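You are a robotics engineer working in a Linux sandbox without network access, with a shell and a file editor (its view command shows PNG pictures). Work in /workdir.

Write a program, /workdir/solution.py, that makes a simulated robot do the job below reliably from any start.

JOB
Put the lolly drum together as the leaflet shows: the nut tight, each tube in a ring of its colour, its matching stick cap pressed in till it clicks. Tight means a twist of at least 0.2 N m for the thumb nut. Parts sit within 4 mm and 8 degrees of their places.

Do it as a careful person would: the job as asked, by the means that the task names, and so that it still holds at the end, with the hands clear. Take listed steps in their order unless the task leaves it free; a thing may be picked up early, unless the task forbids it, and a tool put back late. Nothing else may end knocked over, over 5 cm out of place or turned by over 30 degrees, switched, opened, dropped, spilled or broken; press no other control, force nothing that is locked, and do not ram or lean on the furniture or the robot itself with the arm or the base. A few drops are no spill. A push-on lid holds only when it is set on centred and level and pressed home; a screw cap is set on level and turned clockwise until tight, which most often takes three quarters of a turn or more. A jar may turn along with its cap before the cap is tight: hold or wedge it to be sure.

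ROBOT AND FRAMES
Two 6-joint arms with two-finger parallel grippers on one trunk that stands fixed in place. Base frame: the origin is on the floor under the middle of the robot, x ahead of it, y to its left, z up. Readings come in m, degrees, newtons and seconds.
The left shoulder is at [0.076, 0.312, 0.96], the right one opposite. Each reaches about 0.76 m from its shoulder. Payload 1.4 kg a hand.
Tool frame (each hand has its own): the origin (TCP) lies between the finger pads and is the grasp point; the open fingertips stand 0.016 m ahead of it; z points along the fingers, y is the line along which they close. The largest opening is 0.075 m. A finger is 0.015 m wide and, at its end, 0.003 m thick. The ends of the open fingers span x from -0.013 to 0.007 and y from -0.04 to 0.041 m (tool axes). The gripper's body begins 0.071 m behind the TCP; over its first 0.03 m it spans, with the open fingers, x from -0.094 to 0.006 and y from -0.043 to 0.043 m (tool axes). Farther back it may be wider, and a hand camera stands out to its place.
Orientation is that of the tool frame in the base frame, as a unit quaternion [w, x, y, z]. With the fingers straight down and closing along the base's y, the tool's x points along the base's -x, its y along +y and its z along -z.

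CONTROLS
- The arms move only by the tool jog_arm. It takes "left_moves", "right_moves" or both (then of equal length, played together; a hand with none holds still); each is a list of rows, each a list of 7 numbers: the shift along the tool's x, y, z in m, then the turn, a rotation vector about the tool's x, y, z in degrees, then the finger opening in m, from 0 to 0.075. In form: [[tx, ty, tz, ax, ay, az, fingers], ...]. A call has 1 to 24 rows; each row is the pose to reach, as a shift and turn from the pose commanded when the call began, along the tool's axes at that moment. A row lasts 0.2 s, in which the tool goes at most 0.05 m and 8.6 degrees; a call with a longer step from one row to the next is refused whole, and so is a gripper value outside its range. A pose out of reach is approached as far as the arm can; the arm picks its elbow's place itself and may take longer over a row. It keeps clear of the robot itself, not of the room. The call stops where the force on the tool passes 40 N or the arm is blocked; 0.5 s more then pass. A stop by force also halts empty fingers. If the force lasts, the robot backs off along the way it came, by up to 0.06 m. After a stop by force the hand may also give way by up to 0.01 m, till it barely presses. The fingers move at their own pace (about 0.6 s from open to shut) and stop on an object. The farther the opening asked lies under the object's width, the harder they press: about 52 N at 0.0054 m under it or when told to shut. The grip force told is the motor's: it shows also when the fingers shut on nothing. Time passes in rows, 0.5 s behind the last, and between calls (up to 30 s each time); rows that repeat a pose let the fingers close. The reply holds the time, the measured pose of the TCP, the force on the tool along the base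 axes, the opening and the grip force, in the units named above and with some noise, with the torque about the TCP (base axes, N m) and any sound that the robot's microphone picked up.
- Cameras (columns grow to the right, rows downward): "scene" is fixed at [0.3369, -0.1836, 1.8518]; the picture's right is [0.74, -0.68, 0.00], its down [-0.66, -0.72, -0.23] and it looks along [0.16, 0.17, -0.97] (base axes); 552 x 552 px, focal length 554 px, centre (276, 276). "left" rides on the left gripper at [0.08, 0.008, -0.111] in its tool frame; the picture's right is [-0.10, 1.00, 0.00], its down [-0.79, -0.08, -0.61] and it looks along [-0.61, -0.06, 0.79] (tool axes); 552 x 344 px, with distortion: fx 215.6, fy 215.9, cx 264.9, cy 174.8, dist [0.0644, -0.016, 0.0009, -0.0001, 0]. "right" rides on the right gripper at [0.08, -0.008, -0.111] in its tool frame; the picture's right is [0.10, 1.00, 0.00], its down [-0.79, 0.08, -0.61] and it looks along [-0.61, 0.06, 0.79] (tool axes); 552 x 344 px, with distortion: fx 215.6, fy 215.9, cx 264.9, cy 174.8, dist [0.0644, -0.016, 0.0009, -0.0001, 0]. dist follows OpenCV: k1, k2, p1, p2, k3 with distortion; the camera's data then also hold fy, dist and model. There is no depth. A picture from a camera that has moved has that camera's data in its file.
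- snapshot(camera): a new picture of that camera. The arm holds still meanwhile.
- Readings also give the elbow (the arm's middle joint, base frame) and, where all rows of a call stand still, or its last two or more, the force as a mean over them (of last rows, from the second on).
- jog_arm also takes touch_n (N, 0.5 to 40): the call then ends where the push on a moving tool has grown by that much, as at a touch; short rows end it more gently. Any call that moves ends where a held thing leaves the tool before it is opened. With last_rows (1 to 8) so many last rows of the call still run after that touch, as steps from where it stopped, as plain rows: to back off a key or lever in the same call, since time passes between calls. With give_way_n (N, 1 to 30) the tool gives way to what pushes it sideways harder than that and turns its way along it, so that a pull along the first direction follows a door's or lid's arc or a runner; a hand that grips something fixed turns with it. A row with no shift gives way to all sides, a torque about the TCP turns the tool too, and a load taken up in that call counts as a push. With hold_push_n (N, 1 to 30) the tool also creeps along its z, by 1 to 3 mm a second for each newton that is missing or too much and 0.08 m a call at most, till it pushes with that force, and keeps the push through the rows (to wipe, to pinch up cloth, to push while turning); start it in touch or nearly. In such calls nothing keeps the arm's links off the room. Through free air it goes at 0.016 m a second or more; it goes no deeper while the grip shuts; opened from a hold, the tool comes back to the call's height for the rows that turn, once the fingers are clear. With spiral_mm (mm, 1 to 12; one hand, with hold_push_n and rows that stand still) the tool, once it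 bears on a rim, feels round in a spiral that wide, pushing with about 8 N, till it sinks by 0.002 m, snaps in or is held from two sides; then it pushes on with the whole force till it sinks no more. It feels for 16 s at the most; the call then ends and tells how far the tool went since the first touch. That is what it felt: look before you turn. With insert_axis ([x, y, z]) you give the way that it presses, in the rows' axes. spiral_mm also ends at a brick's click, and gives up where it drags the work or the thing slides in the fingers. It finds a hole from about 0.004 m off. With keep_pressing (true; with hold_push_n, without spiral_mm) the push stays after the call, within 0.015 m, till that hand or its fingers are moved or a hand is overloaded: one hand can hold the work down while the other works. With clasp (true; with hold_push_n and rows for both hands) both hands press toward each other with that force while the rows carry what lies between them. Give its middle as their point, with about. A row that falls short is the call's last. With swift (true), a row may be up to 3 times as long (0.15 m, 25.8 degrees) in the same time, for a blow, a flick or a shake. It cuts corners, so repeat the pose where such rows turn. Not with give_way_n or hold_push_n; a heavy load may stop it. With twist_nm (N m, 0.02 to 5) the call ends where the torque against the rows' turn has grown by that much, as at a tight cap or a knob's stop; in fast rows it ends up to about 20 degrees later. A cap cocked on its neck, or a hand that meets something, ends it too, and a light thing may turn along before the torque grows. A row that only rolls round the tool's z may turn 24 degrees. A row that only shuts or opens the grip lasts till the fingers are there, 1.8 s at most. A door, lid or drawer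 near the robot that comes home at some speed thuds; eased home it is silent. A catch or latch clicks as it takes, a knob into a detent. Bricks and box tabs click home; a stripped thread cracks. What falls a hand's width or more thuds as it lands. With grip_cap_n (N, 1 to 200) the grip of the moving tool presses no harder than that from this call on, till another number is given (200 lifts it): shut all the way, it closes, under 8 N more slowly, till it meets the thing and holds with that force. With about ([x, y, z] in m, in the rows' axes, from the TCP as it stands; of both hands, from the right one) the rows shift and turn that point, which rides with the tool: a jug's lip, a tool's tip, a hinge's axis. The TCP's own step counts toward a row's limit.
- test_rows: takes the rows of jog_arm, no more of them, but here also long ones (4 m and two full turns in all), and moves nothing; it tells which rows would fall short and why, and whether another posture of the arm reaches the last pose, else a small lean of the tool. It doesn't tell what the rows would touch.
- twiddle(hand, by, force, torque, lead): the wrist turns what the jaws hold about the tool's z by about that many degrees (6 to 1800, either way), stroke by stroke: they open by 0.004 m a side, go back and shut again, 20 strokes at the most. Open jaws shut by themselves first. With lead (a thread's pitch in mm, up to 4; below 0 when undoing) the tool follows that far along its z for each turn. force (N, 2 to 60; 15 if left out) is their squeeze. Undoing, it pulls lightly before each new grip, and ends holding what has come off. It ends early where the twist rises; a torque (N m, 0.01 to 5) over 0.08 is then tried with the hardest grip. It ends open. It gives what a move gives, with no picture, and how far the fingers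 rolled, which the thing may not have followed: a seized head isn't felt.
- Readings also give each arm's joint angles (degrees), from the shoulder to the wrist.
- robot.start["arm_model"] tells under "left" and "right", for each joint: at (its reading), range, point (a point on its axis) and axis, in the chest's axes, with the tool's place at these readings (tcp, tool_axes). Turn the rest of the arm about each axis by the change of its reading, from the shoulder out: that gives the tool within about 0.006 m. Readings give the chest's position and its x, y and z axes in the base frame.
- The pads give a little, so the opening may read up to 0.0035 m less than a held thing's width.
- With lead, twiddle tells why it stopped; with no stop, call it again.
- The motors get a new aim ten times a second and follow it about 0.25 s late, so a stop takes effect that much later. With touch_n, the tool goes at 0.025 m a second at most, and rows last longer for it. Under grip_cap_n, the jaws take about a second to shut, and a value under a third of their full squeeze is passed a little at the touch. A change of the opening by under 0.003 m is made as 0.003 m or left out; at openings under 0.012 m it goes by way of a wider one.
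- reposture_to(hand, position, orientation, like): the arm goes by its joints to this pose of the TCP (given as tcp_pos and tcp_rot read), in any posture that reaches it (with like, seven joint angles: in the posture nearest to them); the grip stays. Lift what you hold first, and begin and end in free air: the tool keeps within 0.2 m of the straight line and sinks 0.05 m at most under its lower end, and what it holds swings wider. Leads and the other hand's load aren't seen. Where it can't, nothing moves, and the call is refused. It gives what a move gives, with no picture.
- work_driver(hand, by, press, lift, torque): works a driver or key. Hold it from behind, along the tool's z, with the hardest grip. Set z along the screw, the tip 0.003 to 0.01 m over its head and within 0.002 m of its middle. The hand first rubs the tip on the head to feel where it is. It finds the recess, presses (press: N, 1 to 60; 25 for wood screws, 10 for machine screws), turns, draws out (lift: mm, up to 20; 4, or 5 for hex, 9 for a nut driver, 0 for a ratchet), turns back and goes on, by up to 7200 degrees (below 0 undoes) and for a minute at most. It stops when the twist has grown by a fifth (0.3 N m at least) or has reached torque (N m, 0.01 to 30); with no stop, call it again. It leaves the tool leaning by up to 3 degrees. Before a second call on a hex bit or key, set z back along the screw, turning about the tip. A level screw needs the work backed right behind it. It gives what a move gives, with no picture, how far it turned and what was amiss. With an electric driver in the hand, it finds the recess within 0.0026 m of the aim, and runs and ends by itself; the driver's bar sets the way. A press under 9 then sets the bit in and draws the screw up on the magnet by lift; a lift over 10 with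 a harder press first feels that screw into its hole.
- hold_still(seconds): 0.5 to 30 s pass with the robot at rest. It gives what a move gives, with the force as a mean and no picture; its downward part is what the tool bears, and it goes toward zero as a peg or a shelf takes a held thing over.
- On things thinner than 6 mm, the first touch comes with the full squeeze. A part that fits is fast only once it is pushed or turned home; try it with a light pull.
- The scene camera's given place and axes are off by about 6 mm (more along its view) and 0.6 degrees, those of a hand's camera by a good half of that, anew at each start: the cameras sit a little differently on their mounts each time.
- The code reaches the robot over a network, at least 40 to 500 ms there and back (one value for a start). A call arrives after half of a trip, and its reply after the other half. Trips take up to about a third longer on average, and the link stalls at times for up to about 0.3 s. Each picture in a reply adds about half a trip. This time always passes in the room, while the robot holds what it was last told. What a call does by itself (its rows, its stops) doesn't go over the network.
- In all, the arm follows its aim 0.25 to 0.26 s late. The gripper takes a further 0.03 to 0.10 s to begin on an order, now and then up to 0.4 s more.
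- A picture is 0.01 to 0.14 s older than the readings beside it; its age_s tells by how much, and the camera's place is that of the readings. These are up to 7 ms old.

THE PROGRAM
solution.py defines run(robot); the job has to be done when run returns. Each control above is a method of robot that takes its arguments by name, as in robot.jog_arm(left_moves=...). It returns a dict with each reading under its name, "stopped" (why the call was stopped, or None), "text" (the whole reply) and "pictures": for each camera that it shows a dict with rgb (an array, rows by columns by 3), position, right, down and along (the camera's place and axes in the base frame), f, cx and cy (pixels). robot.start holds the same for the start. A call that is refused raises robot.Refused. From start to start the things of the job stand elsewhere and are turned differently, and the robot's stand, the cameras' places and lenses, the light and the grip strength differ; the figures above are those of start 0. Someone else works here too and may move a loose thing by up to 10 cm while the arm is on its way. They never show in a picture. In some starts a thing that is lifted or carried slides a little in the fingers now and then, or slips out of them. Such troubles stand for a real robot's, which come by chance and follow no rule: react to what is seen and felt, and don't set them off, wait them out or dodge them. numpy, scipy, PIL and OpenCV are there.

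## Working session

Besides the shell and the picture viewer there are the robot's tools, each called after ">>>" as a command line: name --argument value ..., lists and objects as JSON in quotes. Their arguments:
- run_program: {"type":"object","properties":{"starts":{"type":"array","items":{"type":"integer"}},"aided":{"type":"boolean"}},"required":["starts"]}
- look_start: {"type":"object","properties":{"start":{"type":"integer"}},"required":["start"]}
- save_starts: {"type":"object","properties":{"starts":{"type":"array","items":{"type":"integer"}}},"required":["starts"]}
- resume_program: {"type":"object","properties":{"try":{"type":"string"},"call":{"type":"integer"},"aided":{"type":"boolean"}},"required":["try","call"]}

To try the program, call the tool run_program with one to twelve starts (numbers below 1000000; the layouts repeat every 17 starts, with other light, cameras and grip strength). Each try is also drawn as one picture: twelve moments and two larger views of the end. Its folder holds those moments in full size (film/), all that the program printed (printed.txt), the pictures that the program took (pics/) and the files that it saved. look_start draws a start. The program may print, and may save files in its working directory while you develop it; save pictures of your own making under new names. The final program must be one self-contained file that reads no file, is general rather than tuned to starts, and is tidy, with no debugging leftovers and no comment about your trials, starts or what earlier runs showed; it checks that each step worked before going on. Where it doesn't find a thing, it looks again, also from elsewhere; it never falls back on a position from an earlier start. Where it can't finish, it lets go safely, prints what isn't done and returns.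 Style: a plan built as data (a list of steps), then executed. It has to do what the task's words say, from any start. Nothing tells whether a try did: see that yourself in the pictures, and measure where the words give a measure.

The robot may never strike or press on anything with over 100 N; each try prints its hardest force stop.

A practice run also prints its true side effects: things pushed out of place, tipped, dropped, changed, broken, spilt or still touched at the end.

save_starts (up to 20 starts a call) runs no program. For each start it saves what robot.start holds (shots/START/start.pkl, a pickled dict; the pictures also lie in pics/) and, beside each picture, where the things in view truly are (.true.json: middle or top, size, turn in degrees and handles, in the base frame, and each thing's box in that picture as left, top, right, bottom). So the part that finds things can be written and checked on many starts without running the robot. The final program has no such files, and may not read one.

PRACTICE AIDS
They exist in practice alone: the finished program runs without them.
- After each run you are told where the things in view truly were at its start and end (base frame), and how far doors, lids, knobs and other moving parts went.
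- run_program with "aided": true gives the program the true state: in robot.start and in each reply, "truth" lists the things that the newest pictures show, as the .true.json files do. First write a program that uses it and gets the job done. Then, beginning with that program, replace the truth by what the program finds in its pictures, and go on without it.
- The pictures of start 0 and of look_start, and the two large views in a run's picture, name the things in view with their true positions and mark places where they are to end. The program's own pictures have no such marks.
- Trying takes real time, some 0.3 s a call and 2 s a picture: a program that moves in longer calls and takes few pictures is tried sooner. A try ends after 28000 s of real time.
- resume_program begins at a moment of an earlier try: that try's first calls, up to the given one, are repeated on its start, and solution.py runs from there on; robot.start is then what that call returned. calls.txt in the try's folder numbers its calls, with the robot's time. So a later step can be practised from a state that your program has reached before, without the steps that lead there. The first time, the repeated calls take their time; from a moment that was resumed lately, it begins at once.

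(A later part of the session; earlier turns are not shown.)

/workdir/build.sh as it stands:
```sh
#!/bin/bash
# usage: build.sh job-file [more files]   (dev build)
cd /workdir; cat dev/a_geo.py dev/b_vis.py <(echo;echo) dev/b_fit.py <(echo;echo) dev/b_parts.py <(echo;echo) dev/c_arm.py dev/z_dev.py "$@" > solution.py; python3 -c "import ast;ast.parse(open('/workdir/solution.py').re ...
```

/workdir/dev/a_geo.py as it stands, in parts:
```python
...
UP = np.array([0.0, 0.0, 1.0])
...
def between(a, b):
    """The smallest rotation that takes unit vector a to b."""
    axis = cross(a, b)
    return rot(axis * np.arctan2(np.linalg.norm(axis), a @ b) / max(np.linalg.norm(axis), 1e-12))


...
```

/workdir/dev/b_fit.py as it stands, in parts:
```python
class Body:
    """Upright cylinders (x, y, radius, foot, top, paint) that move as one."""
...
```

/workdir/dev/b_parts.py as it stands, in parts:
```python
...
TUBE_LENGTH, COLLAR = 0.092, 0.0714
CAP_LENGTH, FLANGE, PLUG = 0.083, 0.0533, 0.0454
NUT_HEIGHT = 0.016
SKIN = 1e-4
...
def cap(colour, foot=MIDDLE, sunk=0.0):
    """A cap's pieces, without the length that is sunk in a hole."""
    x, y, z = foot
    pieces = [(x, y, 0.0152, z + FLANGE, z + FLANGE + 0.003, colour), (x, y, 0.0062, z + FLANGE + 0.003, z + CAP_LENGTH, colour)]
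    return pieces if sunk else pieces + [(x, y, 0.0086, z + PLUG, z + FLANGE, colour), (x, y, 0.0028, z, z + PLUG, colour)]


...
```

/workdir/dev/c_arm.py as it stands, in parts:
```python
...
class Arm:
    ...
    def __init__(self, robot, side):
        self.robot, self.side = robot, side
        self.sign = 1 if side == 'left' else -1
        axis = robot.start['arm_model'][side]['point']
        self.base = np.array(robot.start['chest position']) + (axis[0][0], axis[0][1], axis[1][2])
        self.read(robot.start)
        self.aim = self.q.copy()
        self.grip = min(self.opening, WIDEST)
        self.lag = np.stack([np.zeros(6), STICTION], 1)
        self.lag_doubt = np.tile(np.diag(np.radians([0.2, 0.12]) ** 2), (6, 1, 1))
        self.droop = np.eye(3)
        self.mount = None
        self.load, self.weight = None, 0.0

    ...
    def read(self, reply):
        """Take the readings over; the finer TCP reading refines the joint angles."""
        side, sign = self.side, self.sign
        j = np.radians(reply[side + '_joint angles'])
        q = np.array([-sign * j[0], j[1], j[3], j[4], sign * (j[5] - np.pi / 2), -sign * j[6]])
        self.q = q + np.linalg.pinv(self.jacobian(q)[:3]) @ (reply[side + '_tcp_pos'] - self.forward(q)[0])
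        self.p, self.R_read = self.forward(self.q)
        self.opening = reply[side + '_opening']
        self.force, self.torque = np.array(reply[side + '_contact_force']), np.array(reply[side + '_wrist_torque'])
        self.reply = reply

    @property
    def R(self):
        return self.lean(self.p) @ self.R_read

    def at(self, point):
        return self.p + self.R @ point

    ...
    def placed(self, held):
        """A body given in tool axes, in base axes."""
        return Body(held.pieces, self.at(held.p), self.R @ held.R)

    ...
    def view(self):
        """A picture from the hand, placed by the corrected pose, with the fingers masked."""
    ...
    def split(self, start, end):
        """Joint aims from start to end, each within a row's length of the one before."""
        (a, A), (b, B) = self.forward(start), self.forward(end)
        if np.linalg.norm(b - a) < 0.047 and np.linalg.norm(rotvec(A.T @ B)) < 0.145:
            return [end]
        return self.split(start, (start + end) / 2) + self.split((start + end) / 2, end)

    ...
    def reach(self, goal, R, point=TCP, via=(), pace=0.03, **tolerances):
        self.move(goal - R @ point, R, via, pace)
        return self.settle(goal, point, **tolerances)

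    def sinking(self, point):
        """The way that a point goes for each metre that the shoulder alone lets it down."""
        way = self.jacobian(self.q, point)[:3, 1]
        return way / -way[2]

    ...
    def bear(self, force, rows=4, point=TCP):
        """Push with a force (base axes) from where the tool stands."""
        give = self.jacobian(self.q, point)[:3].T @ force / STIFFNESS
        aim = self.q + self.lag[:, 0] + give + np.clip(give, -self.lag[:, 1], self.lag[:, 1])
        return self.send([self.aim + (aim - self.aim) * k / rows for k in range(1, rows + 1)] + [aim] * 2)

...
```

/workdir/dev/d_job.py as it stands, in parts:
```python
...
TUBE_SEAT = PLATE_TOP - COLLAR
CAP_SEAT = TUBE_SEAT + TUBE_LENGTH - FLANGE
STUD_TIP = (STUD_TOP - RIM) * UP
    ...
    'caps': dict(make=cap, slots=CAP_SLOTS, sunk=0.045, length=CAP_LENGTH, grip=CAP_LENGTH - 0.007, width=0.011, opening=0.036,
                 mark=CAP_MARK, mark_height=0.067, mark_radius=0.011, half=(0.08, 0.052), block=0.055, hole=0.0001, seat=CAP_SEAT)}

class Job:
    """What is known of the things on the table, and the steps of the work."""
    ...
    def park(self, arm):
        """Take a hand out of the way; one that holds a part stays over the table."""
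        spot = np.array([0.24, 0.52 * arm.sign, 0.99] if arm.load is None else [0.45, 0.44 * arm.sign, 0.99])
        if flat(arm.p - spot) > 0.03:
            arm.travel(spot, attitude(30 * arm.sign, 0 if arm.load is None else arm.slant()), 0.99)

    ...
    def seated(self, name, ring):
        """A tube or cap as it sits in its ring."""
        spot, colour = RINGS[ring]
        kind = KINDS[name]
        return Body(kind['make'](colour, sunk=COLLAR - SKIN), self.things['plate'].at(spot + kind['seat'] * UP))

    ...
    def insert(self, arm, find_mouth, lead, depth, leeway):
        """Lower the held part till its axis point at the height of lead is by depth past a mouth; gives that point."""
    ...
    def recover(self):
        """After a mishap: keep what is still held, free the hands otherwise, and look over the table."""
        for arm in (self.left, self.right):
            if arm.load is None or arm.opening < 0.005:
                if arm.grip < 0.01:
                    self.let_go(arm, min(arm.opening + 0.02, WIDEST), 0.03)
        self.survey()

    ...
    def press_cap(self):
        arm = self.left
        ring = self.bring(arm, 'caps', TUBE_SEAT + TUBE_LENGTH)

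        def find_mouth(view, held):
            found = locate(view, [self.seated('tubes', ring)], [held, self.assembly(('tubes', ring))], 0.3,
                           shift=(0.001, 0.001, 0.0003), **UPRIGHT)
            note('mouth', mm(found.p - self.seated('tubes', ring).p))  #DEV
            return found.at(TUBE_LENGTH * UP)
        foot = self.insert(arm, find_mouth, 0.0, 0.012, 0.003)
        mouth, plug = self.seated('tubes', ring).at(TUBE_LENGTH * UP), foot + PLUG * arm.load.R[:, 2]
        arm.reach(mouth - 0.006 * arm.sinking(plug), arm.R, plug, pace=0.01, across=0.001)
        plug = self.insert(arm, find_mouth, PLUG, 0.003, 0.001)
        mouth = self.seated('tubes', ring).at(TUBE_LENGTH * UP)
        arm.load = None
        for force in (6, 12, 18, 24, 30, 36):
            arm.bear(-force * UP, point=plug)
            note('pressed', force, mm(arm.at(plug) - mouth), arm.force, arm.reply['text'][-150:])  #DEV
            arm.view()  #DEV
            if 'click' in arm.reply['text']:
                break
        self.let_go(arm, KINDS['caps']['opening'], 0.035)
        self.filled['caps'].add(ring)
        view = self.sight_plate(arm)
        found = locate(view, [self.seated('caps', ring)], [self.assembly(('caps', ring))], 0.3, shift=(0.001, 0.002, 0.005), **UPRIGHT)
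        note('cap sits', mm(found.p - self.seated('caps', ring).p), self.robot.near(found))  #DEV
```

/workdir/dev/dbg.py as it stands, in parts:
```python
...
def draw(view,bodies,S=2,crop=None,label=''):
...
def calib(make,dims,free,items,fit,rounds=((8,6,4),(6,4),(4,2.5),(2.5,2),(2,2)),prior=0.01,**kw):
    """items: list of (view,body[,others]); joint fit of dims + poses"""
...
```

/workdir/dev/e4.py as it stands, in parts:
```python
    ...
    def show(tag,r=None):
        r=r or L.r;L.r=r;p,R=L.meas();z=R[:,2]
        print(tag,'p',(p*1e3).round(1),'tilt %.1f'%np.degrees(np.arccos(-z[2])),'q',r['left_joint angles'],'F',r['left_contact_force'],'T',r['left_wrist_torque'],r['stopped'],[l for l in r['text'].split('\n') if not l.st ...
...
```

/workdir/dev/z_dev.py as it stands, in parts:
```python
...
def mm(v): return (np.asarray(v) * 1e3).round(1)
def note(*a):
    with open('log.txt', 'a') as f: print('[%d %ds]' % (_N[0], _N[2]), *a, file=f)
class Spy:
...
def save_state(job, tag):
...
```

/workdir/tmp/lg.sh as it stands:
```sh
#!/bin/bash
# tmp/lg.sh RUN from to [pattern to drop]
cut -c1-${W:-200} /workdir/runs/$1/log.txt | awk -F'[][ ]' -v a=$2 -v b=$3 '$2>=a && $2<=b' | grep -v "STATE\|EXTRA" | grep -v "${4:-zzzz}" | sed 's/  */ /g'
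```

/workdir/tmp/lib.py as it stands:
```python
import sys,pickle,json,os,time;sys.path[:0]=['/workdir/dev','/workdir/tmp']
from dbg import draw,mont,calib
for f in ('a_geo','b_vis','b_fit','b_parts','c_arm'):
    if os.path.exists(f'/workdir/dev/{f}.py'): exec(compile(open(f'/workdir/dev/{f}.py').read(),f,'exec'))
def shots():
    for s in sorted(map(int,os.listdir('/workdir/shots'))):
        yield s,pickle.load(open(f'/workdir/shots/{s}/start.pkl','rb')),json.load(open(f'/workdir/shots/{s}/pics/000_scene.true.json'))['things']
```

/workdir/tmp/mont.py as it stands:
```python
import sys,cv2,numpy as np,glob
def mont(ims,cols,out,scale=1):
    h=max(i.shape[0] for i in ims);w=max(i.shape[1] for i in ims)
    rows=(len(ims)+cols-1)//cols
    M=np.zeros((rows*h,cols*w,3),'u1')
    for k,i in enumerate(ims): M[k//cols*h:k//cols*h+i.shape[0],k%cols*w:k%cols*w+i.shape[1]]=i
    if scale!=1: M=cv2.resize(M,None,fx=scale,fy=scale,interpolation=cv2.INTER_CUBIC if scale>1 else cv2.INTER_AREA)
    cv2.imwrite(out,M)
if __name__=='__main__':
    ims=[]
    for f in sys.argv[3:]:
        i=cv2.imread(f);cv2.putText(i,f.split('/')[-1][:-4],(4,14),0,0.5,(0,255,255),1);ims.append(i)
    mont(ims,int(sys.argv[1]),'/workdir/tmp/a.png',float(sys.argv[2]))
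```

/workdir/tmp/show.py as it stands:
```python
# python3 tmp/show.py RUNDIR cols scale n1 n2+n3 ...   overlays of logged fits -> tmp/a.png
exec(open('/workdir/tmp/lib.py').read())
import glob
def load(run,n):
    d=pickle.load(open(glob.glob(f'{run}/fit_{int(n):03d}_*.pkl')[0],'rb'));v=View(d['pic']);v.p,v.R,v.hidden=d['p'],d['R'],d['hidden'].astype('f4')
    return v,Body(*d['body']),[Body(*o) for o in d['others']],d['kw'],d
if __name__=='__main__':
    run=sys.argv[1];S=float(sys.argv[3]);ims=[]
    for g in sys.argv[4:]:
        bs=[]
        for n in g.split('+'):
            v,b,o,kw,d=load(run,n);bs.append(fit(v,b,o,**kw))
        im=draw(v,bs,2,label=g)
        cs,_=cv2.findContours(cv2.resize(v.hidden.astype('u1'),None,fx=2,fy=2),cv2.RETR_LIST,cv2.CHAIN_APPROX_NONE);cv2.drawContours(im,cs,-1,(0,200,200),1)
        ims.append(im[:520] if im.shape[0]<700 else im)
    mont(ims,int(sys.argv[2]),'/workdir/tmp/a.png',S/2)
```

>>> resume_program --try "016_start9" --call 330 --aided true

```text
start 9: the program ran to its end; ended at 755 s after 98 calls; force stops 0; side effects: none; picture: runs/017_start9/film.png
truly, at the start (base frame, m): lolly drum middle [0.592, 0.045, 0.787], turned -86.0 degrees; drum plate middle [0.653, 0.272, 0.734], turned -91.0 degrees; red lolly tube middle [0.58, -0.181, 0.774], turned -106.0 degrees; green lolly tube middle [0.519, -0.164, 0.774], turned -106.0 degrees; orange lolly tube middle [0.563, -0.243, 0.774], turned -106.0 degrees; red lolly tube middle [0.484, -0.287, 0.774], turned -106.0 degrees; green lolly tube middle [0.546, -0.304, 0.774], turned -106.0 degrees; orange lolly tube middle [0.501, -0.225, 0.774], turned -106.0 degrees; thumb nut middle [0.45, 0.122, 0.728], turned -110.0 degrees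; red stick cap middle [0.432, 0.222, 0.771], turned -95.0 degrees; green stick cap middle [0.487, 0.218, 0.771], turned -95.0 degrees; orange stick cap middle [0.44, 0.33, 0.771], turned -95.0 degrees; red stick cap middle [0.492, 0.272, 0.771], turned -95.0 degrees; green stick cap middle [0.436, 0.276, 0.771], turned -95.0 degrees; orange stick cap middle [0.496, 0.326, 0.771], turned -95.0 degrees; stick holder middle [0.464, 0.274, 0.747], turned -95.0 degrees
truly, at the end (base frame, m): lolly drum middle [0.496, 0.017, 0.787], turned -78.0 degrees; drum plate middle [0.495, 0.018, 0.826], turned -78.0 degrees; red lolly tube middle [0.51, -0.047, 0.792], turned -98.0 degrees; green lolly tube middle [0.559, -0.003, 0.792], turned -91.0 degrees; orange lolly tube middle [0.447, -0.027, 0.792], turned -75.0 degrees; green lolly tube middle [0.433, 0.038, 0.792], turned -77.0 degrees; orange lolly tube middle [0.544, 0.061, 0.792], turned -109.0 degrees; thumb nut middle [0.496, 0.017, 0.848], turned -158.0 degrees; red stick cap middle [0.51, -0.047, 0.828], turned -120.0 degrees; green stick cap middle [0.487, 0.218, 0.771], turned -95.0 degrees; orange stick cap middle [0.44, 0.33, 0.771], turned -95.0 degrees; red stick cap middle [0.491, 0.272, 0.771], turned -95.0 degrees; green stick cap middle [0.559, -0.003, 0.828], turned -121.0 degrees; orange stick cap middle [0.496, 0.326, 0.771], turned -95.0 degrees; tube holder middle [0.532, -0.234, 0.74], turned -106.0 degrees; stick holder middle [0.464, 0.274, 0.747], turned -95.0 degrees
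```

```bash
cd /workdir; W=260 tmp/lg.sh 017_start9 330 440 "choose\|fit .* steel"; grep EXTRA runs/017_start9/log.txt | head
```

```text
[330 616s] ===== 0
[334 627s] fit 104 orange 12 seen 307 sup 0.83 moved [-0.6 7.4 15.3] turn [ 2.2 -2.2 -4.2]
[336 629s] fit 105 green 2 seen 81 sup 0.95 moved [-0.3 0.2 0.6] turn [-0. -0.1 0. ]
[339 634s] shut [ 0.2 0.3 -0.1] 0.0112 [-3.8 1. 1.2]
[342 641s] fit 107 green 4 seen 73 sup 0.78 moved [0.7 0.4 0.3] turn [ 0.2 -0.4 -0. ]
[342 641s] in hand [-0.5 0.7 -0. ] 0.4
[344 643s] fit 109 green 4 seen 68 sup 0.70 moved [0.9 1. 0.1] turn [ 0.4 -0.3 -0. ]
[344 643s] in hand [-0.2 1.3 0. ] 0.1
[344 643s] fit 110 green 3 seen 54 sup 0.96 moved [0.3 0.8 0. ] turn [-0.1 0. 0. ]
[344 643s] mouth [0.3 0.8 0. ]
[344 643s] off False [ 0.3 -2.5 5. ] [-0.4 -2. 0. ] T [-0.8 -1.6 59. ] tilt 1
[345 646s] lowered 21.0 16.8 [1.1 0.9 1.4]
[346 646s] fit 112 green 4 seen 62 sup 0.77 moved [ 0.6 0.6 -0.2] turn [ 0.1 -0.2 -0. ]
[346 646s] in hand [-0.1 0.8 0.3] 1.7
[346 646s] fit 113 green 3 seen 53 sup 0.91 moved [ 0.3 0.6 -0. ] turn [-0.1 0. 0. ]
[346 646s] mouth [ 0.3 0.6 -0. ]
[346 646s] off True [ -3.1 -0.7 -10.9] [-1.2 -2. 0. ] T [-1.8 -1.6 42. ] tilt 2
[348 649s] fit 121 green 4 seen 45 sup 0.85 moved [0.6 0.7 0. ] turn [ 0.1 -0.2 0. ]
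[348 649s] in hand [-0.1 0.9 0. ] 1.5
[348 649s] fit 122 green 3 seen 44 sup 0.80 moved [ 0.4 0.6 -0. ] turn [-0.1 0. 0. ]
[348 649s] mouth [ 0.4 0.6 -0. ]
[348 649s] off False [-2.1 -2.9 7.7] [-3.2 -2.2 0. ] T [-0.8 -2.6 15. ] tilt 2
[354 656s] fit 130 green 4 seen 42 sup 0.88 moved [0.4 0.6 0.4] turn [ 0.2 -0.1 0. ]
[354 656s] in hand [-0.2 0.7 -0.3] 1.8
[354 656s] fit 131 green 3 seen 42 sup 0.86 moved [ 0.4 0.6 -0. ] turn [-0.1 0. 0. ]
[354 656s] mouth [ 0.4 0.6 -0. ]
[354 656s] off False [-0. -1.4 4.6] [-0.7 -1. 0. ] T [ 1.2 -0.6 12. ] tilt 2
[361 665s] fit 133 green 4 seen 42 sup 0.82 moved [-0.2 0.1 -1.2] turn [ 0.1 0.1 -0. ]
[361 665s] in hand [ 0.9 -0.1 0.9] 2.1
[361 665s] fit 134 green 3 seen 35 sup 0.78 moved [ 0.3 0.6 -0. ] turn [-0.1 0. 0. ]
[361 665s] mouth [ 0.3 0.6 -0. ]
[361 665s] off False [1.1 0.1 1.6] [0.9 0.3 0. ] T [ 1.2 1.4 10. ] tilt 3
[362 667s] lowered 8.6 6.8 [-2.2 1. 1. ]
[363 667s] fit 136 green 4 seen 26 sup 0.79 moved [0.3 0.7 0.2] turn [ 0.2 -0. 0. ]
[363 667s] in hand [-0.1 0.7 -0.2] 2.7
[363 667s] fit 137 green 3 seen 18 sup 0.53 moved [ 0.1 0.6 -0.1] turn [-0.1 0. 0. ]
[363 667s] mouth [ 0.1 0.6 -0.1]
[363 667s] off True [-0.4 1.4 -1.8] [-0.1 1.2 0. ] T [0.2 1.4 6. ] tilt 3
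[364 670s] pressed 6 [-1. 0.9 -6.9] [ 3. -1.1 8.7] about the tool's z of: [120.0, -120.0]
[366 672s] pressed 12 [ -2. 0.9 -10.2] [-6.1 3.7 12.9] about the tool's z of: [120.0, -120.0]
[368 674s] pressed 18 [ -3.5 0.9 -14.2] [-2.2 1.2 20.9] about the tool's z of: [120.0, -120.0]
[370 677s] STOP stopped in row 6 (left hand): the arm was blocked; the commanded pose is now the measured one
[370 677s] pressed 24 [ 0.4 0.1 -6.6] [-3.1 2.7 5.1] , 0.0], [-0.0002, 0.0, 1.0]]
[372 680s] STOP stopped in row 10 (left hand): the arm was blocked; the commanded pose is now the measured one
[372 680s] pressed 30 [-0.6 0.4 -9.2] [-6.8 5.5 4.5] 1.0, -0.0001], [-0.0001, 0.0001, 1.0]]
[374 683s] STOP stopped in row 8 (left hand): the arm was blocked; the commanded pose is now the measured one
[374 683s] pressed 36 [-1.3 -0.3 -7. ] [-9.5 8.1 2.8] ], [0.0, 1.0, 0.0], [-0.0001, 0.0, 1.0]]
[379 688s] fit 139 green 2 seen 40 sup 0.85 moved [0.2 0.3 2.3] turn [-0. 0. 0.]
[379 688s] cap sits [0.2 0.3 2.3] T [ 1.2 -0.6 2. ] tilt 0
[379 688s] ===== 1
[381 693s] fit 140 orange 11 seen 229 sup 0.83 moved [ 3.7 -2.7 -1.3] turn [ 0.1 -0.4 0.2]
[383 695s] fit 141 red 2 seen 75 sup 0.93 moved [-0.5 -1. -0.1] turn [-0. -0. 0.]
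[386 700s] shut [-0.2 0.8 1.6] 0.0112 [ 2. -0.7 -1.2]
[389 706s] fit 143 red 4 seen 60 sup 0.67 moved [1.4 0.6 2.5] turn [ 0.1 -0.7 -0. ]
[389 706s] in hand [-2. 1.3 -1.7] 1.0
[392 710s] fit 145 red 4 seen 57 sup 0.63 moved [1.1 0.5 2.3] turn [ 0. -0.5 -0. ]
[392 710s] in hand [-1.8 1. -1.6] 1.4
[392 710s] fit 146 red 3 seen 47 sup 0.90 moved [-0.7 -0.1 -0. ] turn [-0. -0.1 -0. ]
[392 710s] mouth [-0.7 -0.1 -0. ]
[392 710s] off False [-0.2 -2.6 6.8] [-1.1 -1.8 0. ] T [ 0.3 -3.4 59. ] tilt 1
[393 713s] lowered 22.8 25.7 [-4.4 2.5 -0.3]
[394 713s] fit 148 red 4 seen 52 sup 0.74 moved [0.6 0.6 1.4] turn [ 0.1 -0.2 -0. ]
[394 713s] in hand [-0.8 0.8 -1.1] 3.1
[394 713s] fit 149 red 3 seen 54 sup 0.93 moved [-0.8 -0.3 -0. ] turn [ 0. -0.1 -0. ]
[394 713s] mouth [-0.8 -0.3 -0. ]
[394 713s] off True [ -4.6 -0.8 -19.4] [-1.1 -3.7 0. ] T [-2.7 -2.4 34. ] tilt 4
[404 725s] fit 151 red 4 seen 41 sup 0.82 moved [0.5 0.5 1.6] turn [ 0.1 -0.1 -0. ]
[404 725s] in hand [-0.9 0.7 -1.4] 3.2
[404 725s] fit 152 red 3 seen 40 sup 0.73 moved [-0.7 -0.4 -0. ] turn [ 0. -0.1 -0. ]
[404 725s] mouth [-0.7 -0.4 -0. ]
[404 725s] off False [ 1.6 -2.5 7.3] [ 0.6 -1.6 0. ] T [ 1.3 -3.4 15. ] tilt 3
[410 732s] fit 154 red 4 seen 36 sup 0.75 moved [1. 1. 2.2] turn [ 0.2 -0.2 -0. ]
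[410 732s] in hand [-1.4 1.3 -1.8] 0.7
[410 732s] fit 155 red 3 seen 36 sup 0.80 moved [0.3 0.3 0. ] turn [-0. 0. 0.]
[410 732s] mouth [0.3 0.3 0. ]
[410 732s] off False [ 0.8 -0.6 1.9] [ 0.5 -0.4 0. ] T [ 2.3 -0.4 9. ] tilt 1
[411 734s] lowered 8.9 6.2 [-1.4 0.7 1.3]
[412 734s] fit 157 red 4 seen 24 sup 0.71 moved [0.3 0.4 2. ] turn [ 0.1 -0. -0. ]
[412 734s] in hand [-1. 0.4 -1.7] 1.2
[412 734s] fit 158 red 3 seen 19 sup 0.56 moved [-0.2 0.4 -0.1] turn [-0.1 -0. 0. ]
[412 734s] mouth [-0.2 0.4 -0.1]
[412 734s] off True [ 0.8 -0.6 -2.9] [ 1.3 -0.9 0. ] T [ 1.3 -0.4 5. ] tilt 1
[413 737s] pressed 6 [-0.1 -0.4 -7.2] [-2.2 1.5 8.2] s z of: [120.0, -120.0]
[415 739s] pressed 12 [ -1.7 -0.6 -10.4] [ 1.5 -0.9 14.8] .0, -120.0]
[417 742s] pressed 18 [ -4.2 -0.6 -14. ] [ 0. 0.2 20.5] [120.0, -120.0]
[419 744s] pressed 24 [ -7.5 -0.1 -19.6] [ 1. -0.8 26.8] [120.0, -120.0]
[421 746s] STOP stopped in row 5 (left hand): the arm was blocked; the commanded pose is now the measured one
[421 746s] pressed 30 [-1.7 -0.8 -6.2] [-5.1 5.4 3.4] ], [0.0, 1.0, 0.0], [-0.0001, 0.0, 1.0]]
[423 749s] STOP stopped in row 9 (left hand): the arm was blocked; the commanded pose is now the measured one
[423 749s] pressed 36 [-2.6 -0.8 -5.6] [-7.9 8.5 3.1] , 1.0, -0.0001], [-0.0001, 0.0001, 1.0]]
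[428 754s] fit 160 red 2 seen 41 sup 0.89 moved [0.2 0.3 2.1] turn [-0. 0. 0.]
[428 754s] cap sits [0.2 0.3 2.1] T [ 1.3 -0.4 2. ] tilt 0
[370 677s] EXTRA {'heard': 'snap'}
[415 739s] EXTRA {'heard': 'snap'}
```

```bash
cd /workdir && ls runs/017_start9/pics | grep png | tr '\n' ' '; cat tmp/crop.py | head -20
```

```text
378_right.png 383_left.png 385_left.png 391_left.png 393_left.png 395_left.png 397_left.png 404_left.png 411_left.png 413_left.png 415_left.png 417_left.png 419_left.png 421_left.png 423_left.png 425_left.png 429_left.png 432_left.png 434_left.png 440_left.png 443_left.png 445_left.png 455_left.png 462_left.png 464_left.png 466_left.png 468_left.png 470_left.png 472_left.png 474_left.png 476_left.png 480_left.png import sys,cv2
sys.path.insert(0,'/workdir/tmp')
from mont import mont
# args: cols size  file:cx:cy:half ...
ims=[]
S=int(sys.argv[2])
for a in sys.argv[3:]:
    f,x,y,h=a.split(':');x,y,h=int(x),int(y),int(h)
    i=cv2.imread(f);i=cv2.copyMakeBorder(i,h,h,h,h,0)[y:y+2*h,x:x+2*h]
    i=cv2.resize(i,(S,S),interpolation=cv2.INTER_CUBIC)[::-1,::-1].copy() if 'scene' not in f else cv2.resize(i,(S,S),interpolation=cv2.INTER_CUBIC)
    cv2.putText(i,f.split('/')[-1][:-4],(4,14),0,0.5,(0,255,255),1);ims.append(i)
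mont(ims,int(sys.argv[1]),'/workdir/tmp/a.png')
```

```bash
cd /workdir && P=runs/017_start9/pics; python3 tmp/crop.py 6 230 $(for n in 413 415 417 419 421 423 464 466 468 470 472 474; do echo $P/${n}_left.png:266:140:55; done)
```

```text
(no output)
```

View /workdir/tmp/a.png

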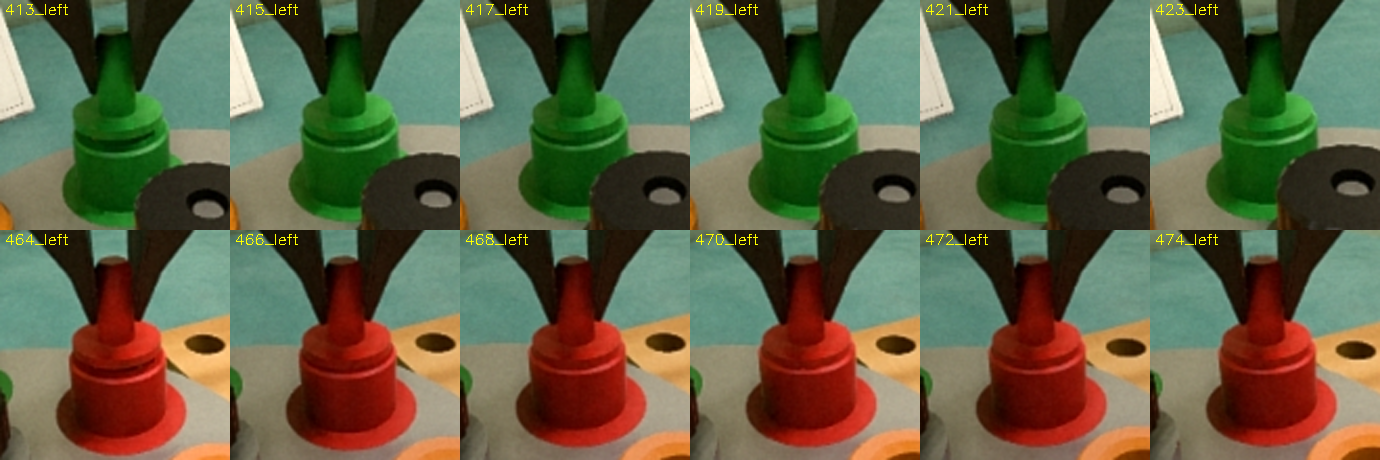

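```bash
cd /workdir
cat > tmp/c7.py <<'E'
exec(open('/workdir/tmp/show.py').read().split("if __name__")[0])
run='runs/017_start9';ims=[]
v,b,o,kw,d=load(run,140)
P=[p for p in b.pieces if p[5]!='bore'];H=[p for p in b.pieces if p[5]=='bore']
bb=Body([],*d['out'])
def mk(r,z,f0,f1,fr):
    Q=[]
    for a,c in zip(P[::2],P[1::2]): Q+=[(a[0],a[1],fr,.01+f0,.01+f1,a[5]),(*c[:3],.01+f1,*c[4:])]
    return Q+[(h[0],h[1],r,z-SKIN,z,'bore') for h in H]
calib(mk,dict(r=.009,z=.055,f0=.0515,f1=.0562,fr=.015),['r','z','f0','f1','fr'],[(v,bb)],fit)
ims.append(draw(v,[bb],4,(1000,700)))
mont(ims,1,'tmp/a.png',1)
E
python3 tmp/c7.py
```

```text
{'r': 3.58, 'z': 56.74, 'f0': 54.89, 'f1': 56.45, 'fr': 15.45} sd [0.28 0.48 0.35 0.39 0.13]
```

View /workdir/tmp/a.png

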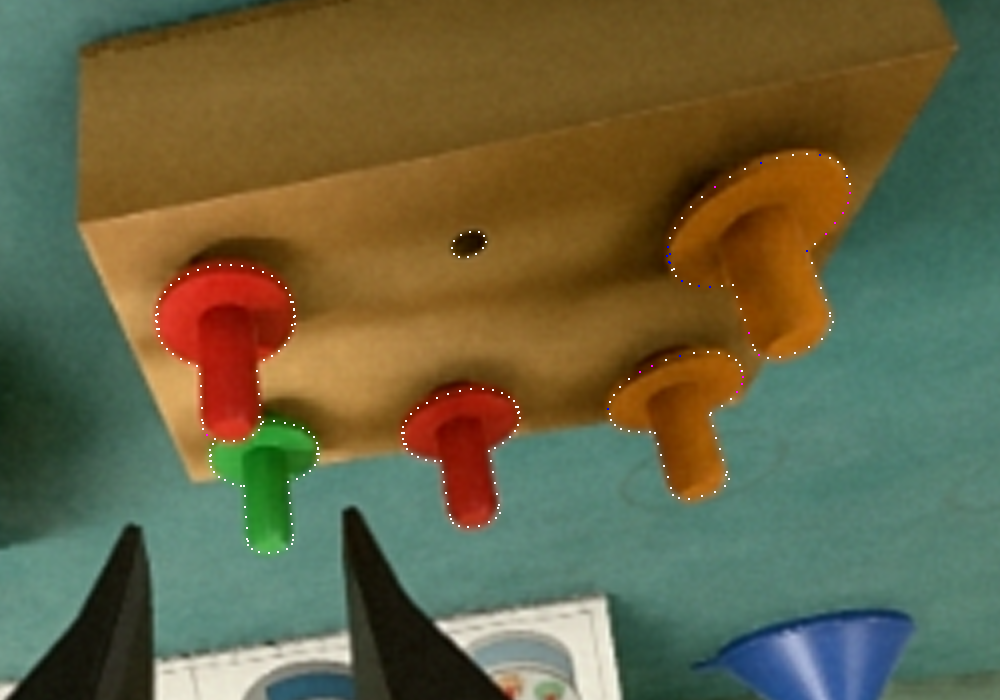

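```bash
cd /workdir && python3 - <<'E'
def sub(path, a, b, count=1):
    s=open(path).read(); assert a in s, (path, a[:60]); open(path,'w').write(s.replace(a,b,count))
sub('dev/b_parts.py','CAP_LENGTH, FLANGE, PLUG = 0.083, 0.0533, 0.0454','CAP_LENGTH, FLANGE, PLUG = 0.083, 0.0525, 0.0454')
sub('dev/b_parts.py','z + FLANGE + 0.003,','z + FLANGE + 0.0038,',2)
sub('dev/d_job.py','CAP_SEAT = TUBE_SEAT + TUBE_LENGTH - FLANGE','CAP_SEAT = TUBE_SEAT + TUBE_LENGTH - 0.0513')
sub('dev/d_job.py','block=0.055, hole=0.0001','block=0.056, hole=0.0036')
sub('dev/d_job.py','''        arm.reach(mouth - 0.006 * arm.sinking(plug), arm.R, plug, pace=0.01, across=0.001)
        plug = self.insert(arm, find_mouth, PLUG, 0.003, 0.001)
        mouth = self.seated('tubes', ring).at(TUBE_LENGTH * UP)
        arm.load = None
        for force in (6, 12, 18, 24, 30, 36):
            arm.bear(-force * UP, point=plug)
            note('pressed', force, mm(arm.at(plug) - mouth), arm.force, arm.reply['text'][-150:])  #DEV
            arm.view()  #DEV
            if 'click' in arm.reply['text']:
                break
''','''        arm.reach(mouth - 0.005 * arm.sinking(plug), between(arm.placed(arm.load).R[:, 2], UP) @ arm.R, plug, pace=0.01, across=0.0012)
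        plug = self.insert(arm, find_mouth, PLUG, 0.002, 0.0012)
        mouth = self.seated('tubes', ring).at(TUBE_LENGTH * UP)
        arm.load, arm.heard = None, ''
        for force in (8, 12, 16, 19, 22, 25, 28, 12, 20, 26, 32):
            arm.bear(-force * UP, point=plug)
            note('pressed', force, mm(arm.at(plug) - mouth), arm.force)  #DEV
            if 'snap' in arm.heard:
                break
''')
sub('dev/c_arm.py','''        self.read(robot.start)
''','''        self.heard = ''
        self.read(robot.start)
''')
sub('dev/c_arm.py','''        self.reply = reply
''','''        self.heard += str(reply.get('heard') or '')
        self.reply = reply
''')
E
cat > dev/e11.py <<'E'
def run(robot):
    robot = Spy(robot); job = Job(robot)
    steps = [Job.survey, Job.fit_plate, Job.take_nut, Job.pull_drum, Job.start_nut, Job.tighten_nut] + [Job.set_tube] * 6 + [Job.press_cap] * 6
    for k, step in enumerate(steps):
        for attempt in range(3):
            note('=====', k, step.__name__, attempt)
            try:
                if attempt: job.recover()
                step(job); break
            except (Trouble, robot.Refused) as e:
                note('TROUBLE', e); print(k, step.__name__, e); robot.snapshot(camera='scene')
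        else:
            break
        save_state(job, str(k))
    job.park(job.left); job.park(job.right); robot.snapshot(camera='scene')
E
./build.sh dev/d_job.py dev/e11.py
```

```text
(no output)
```

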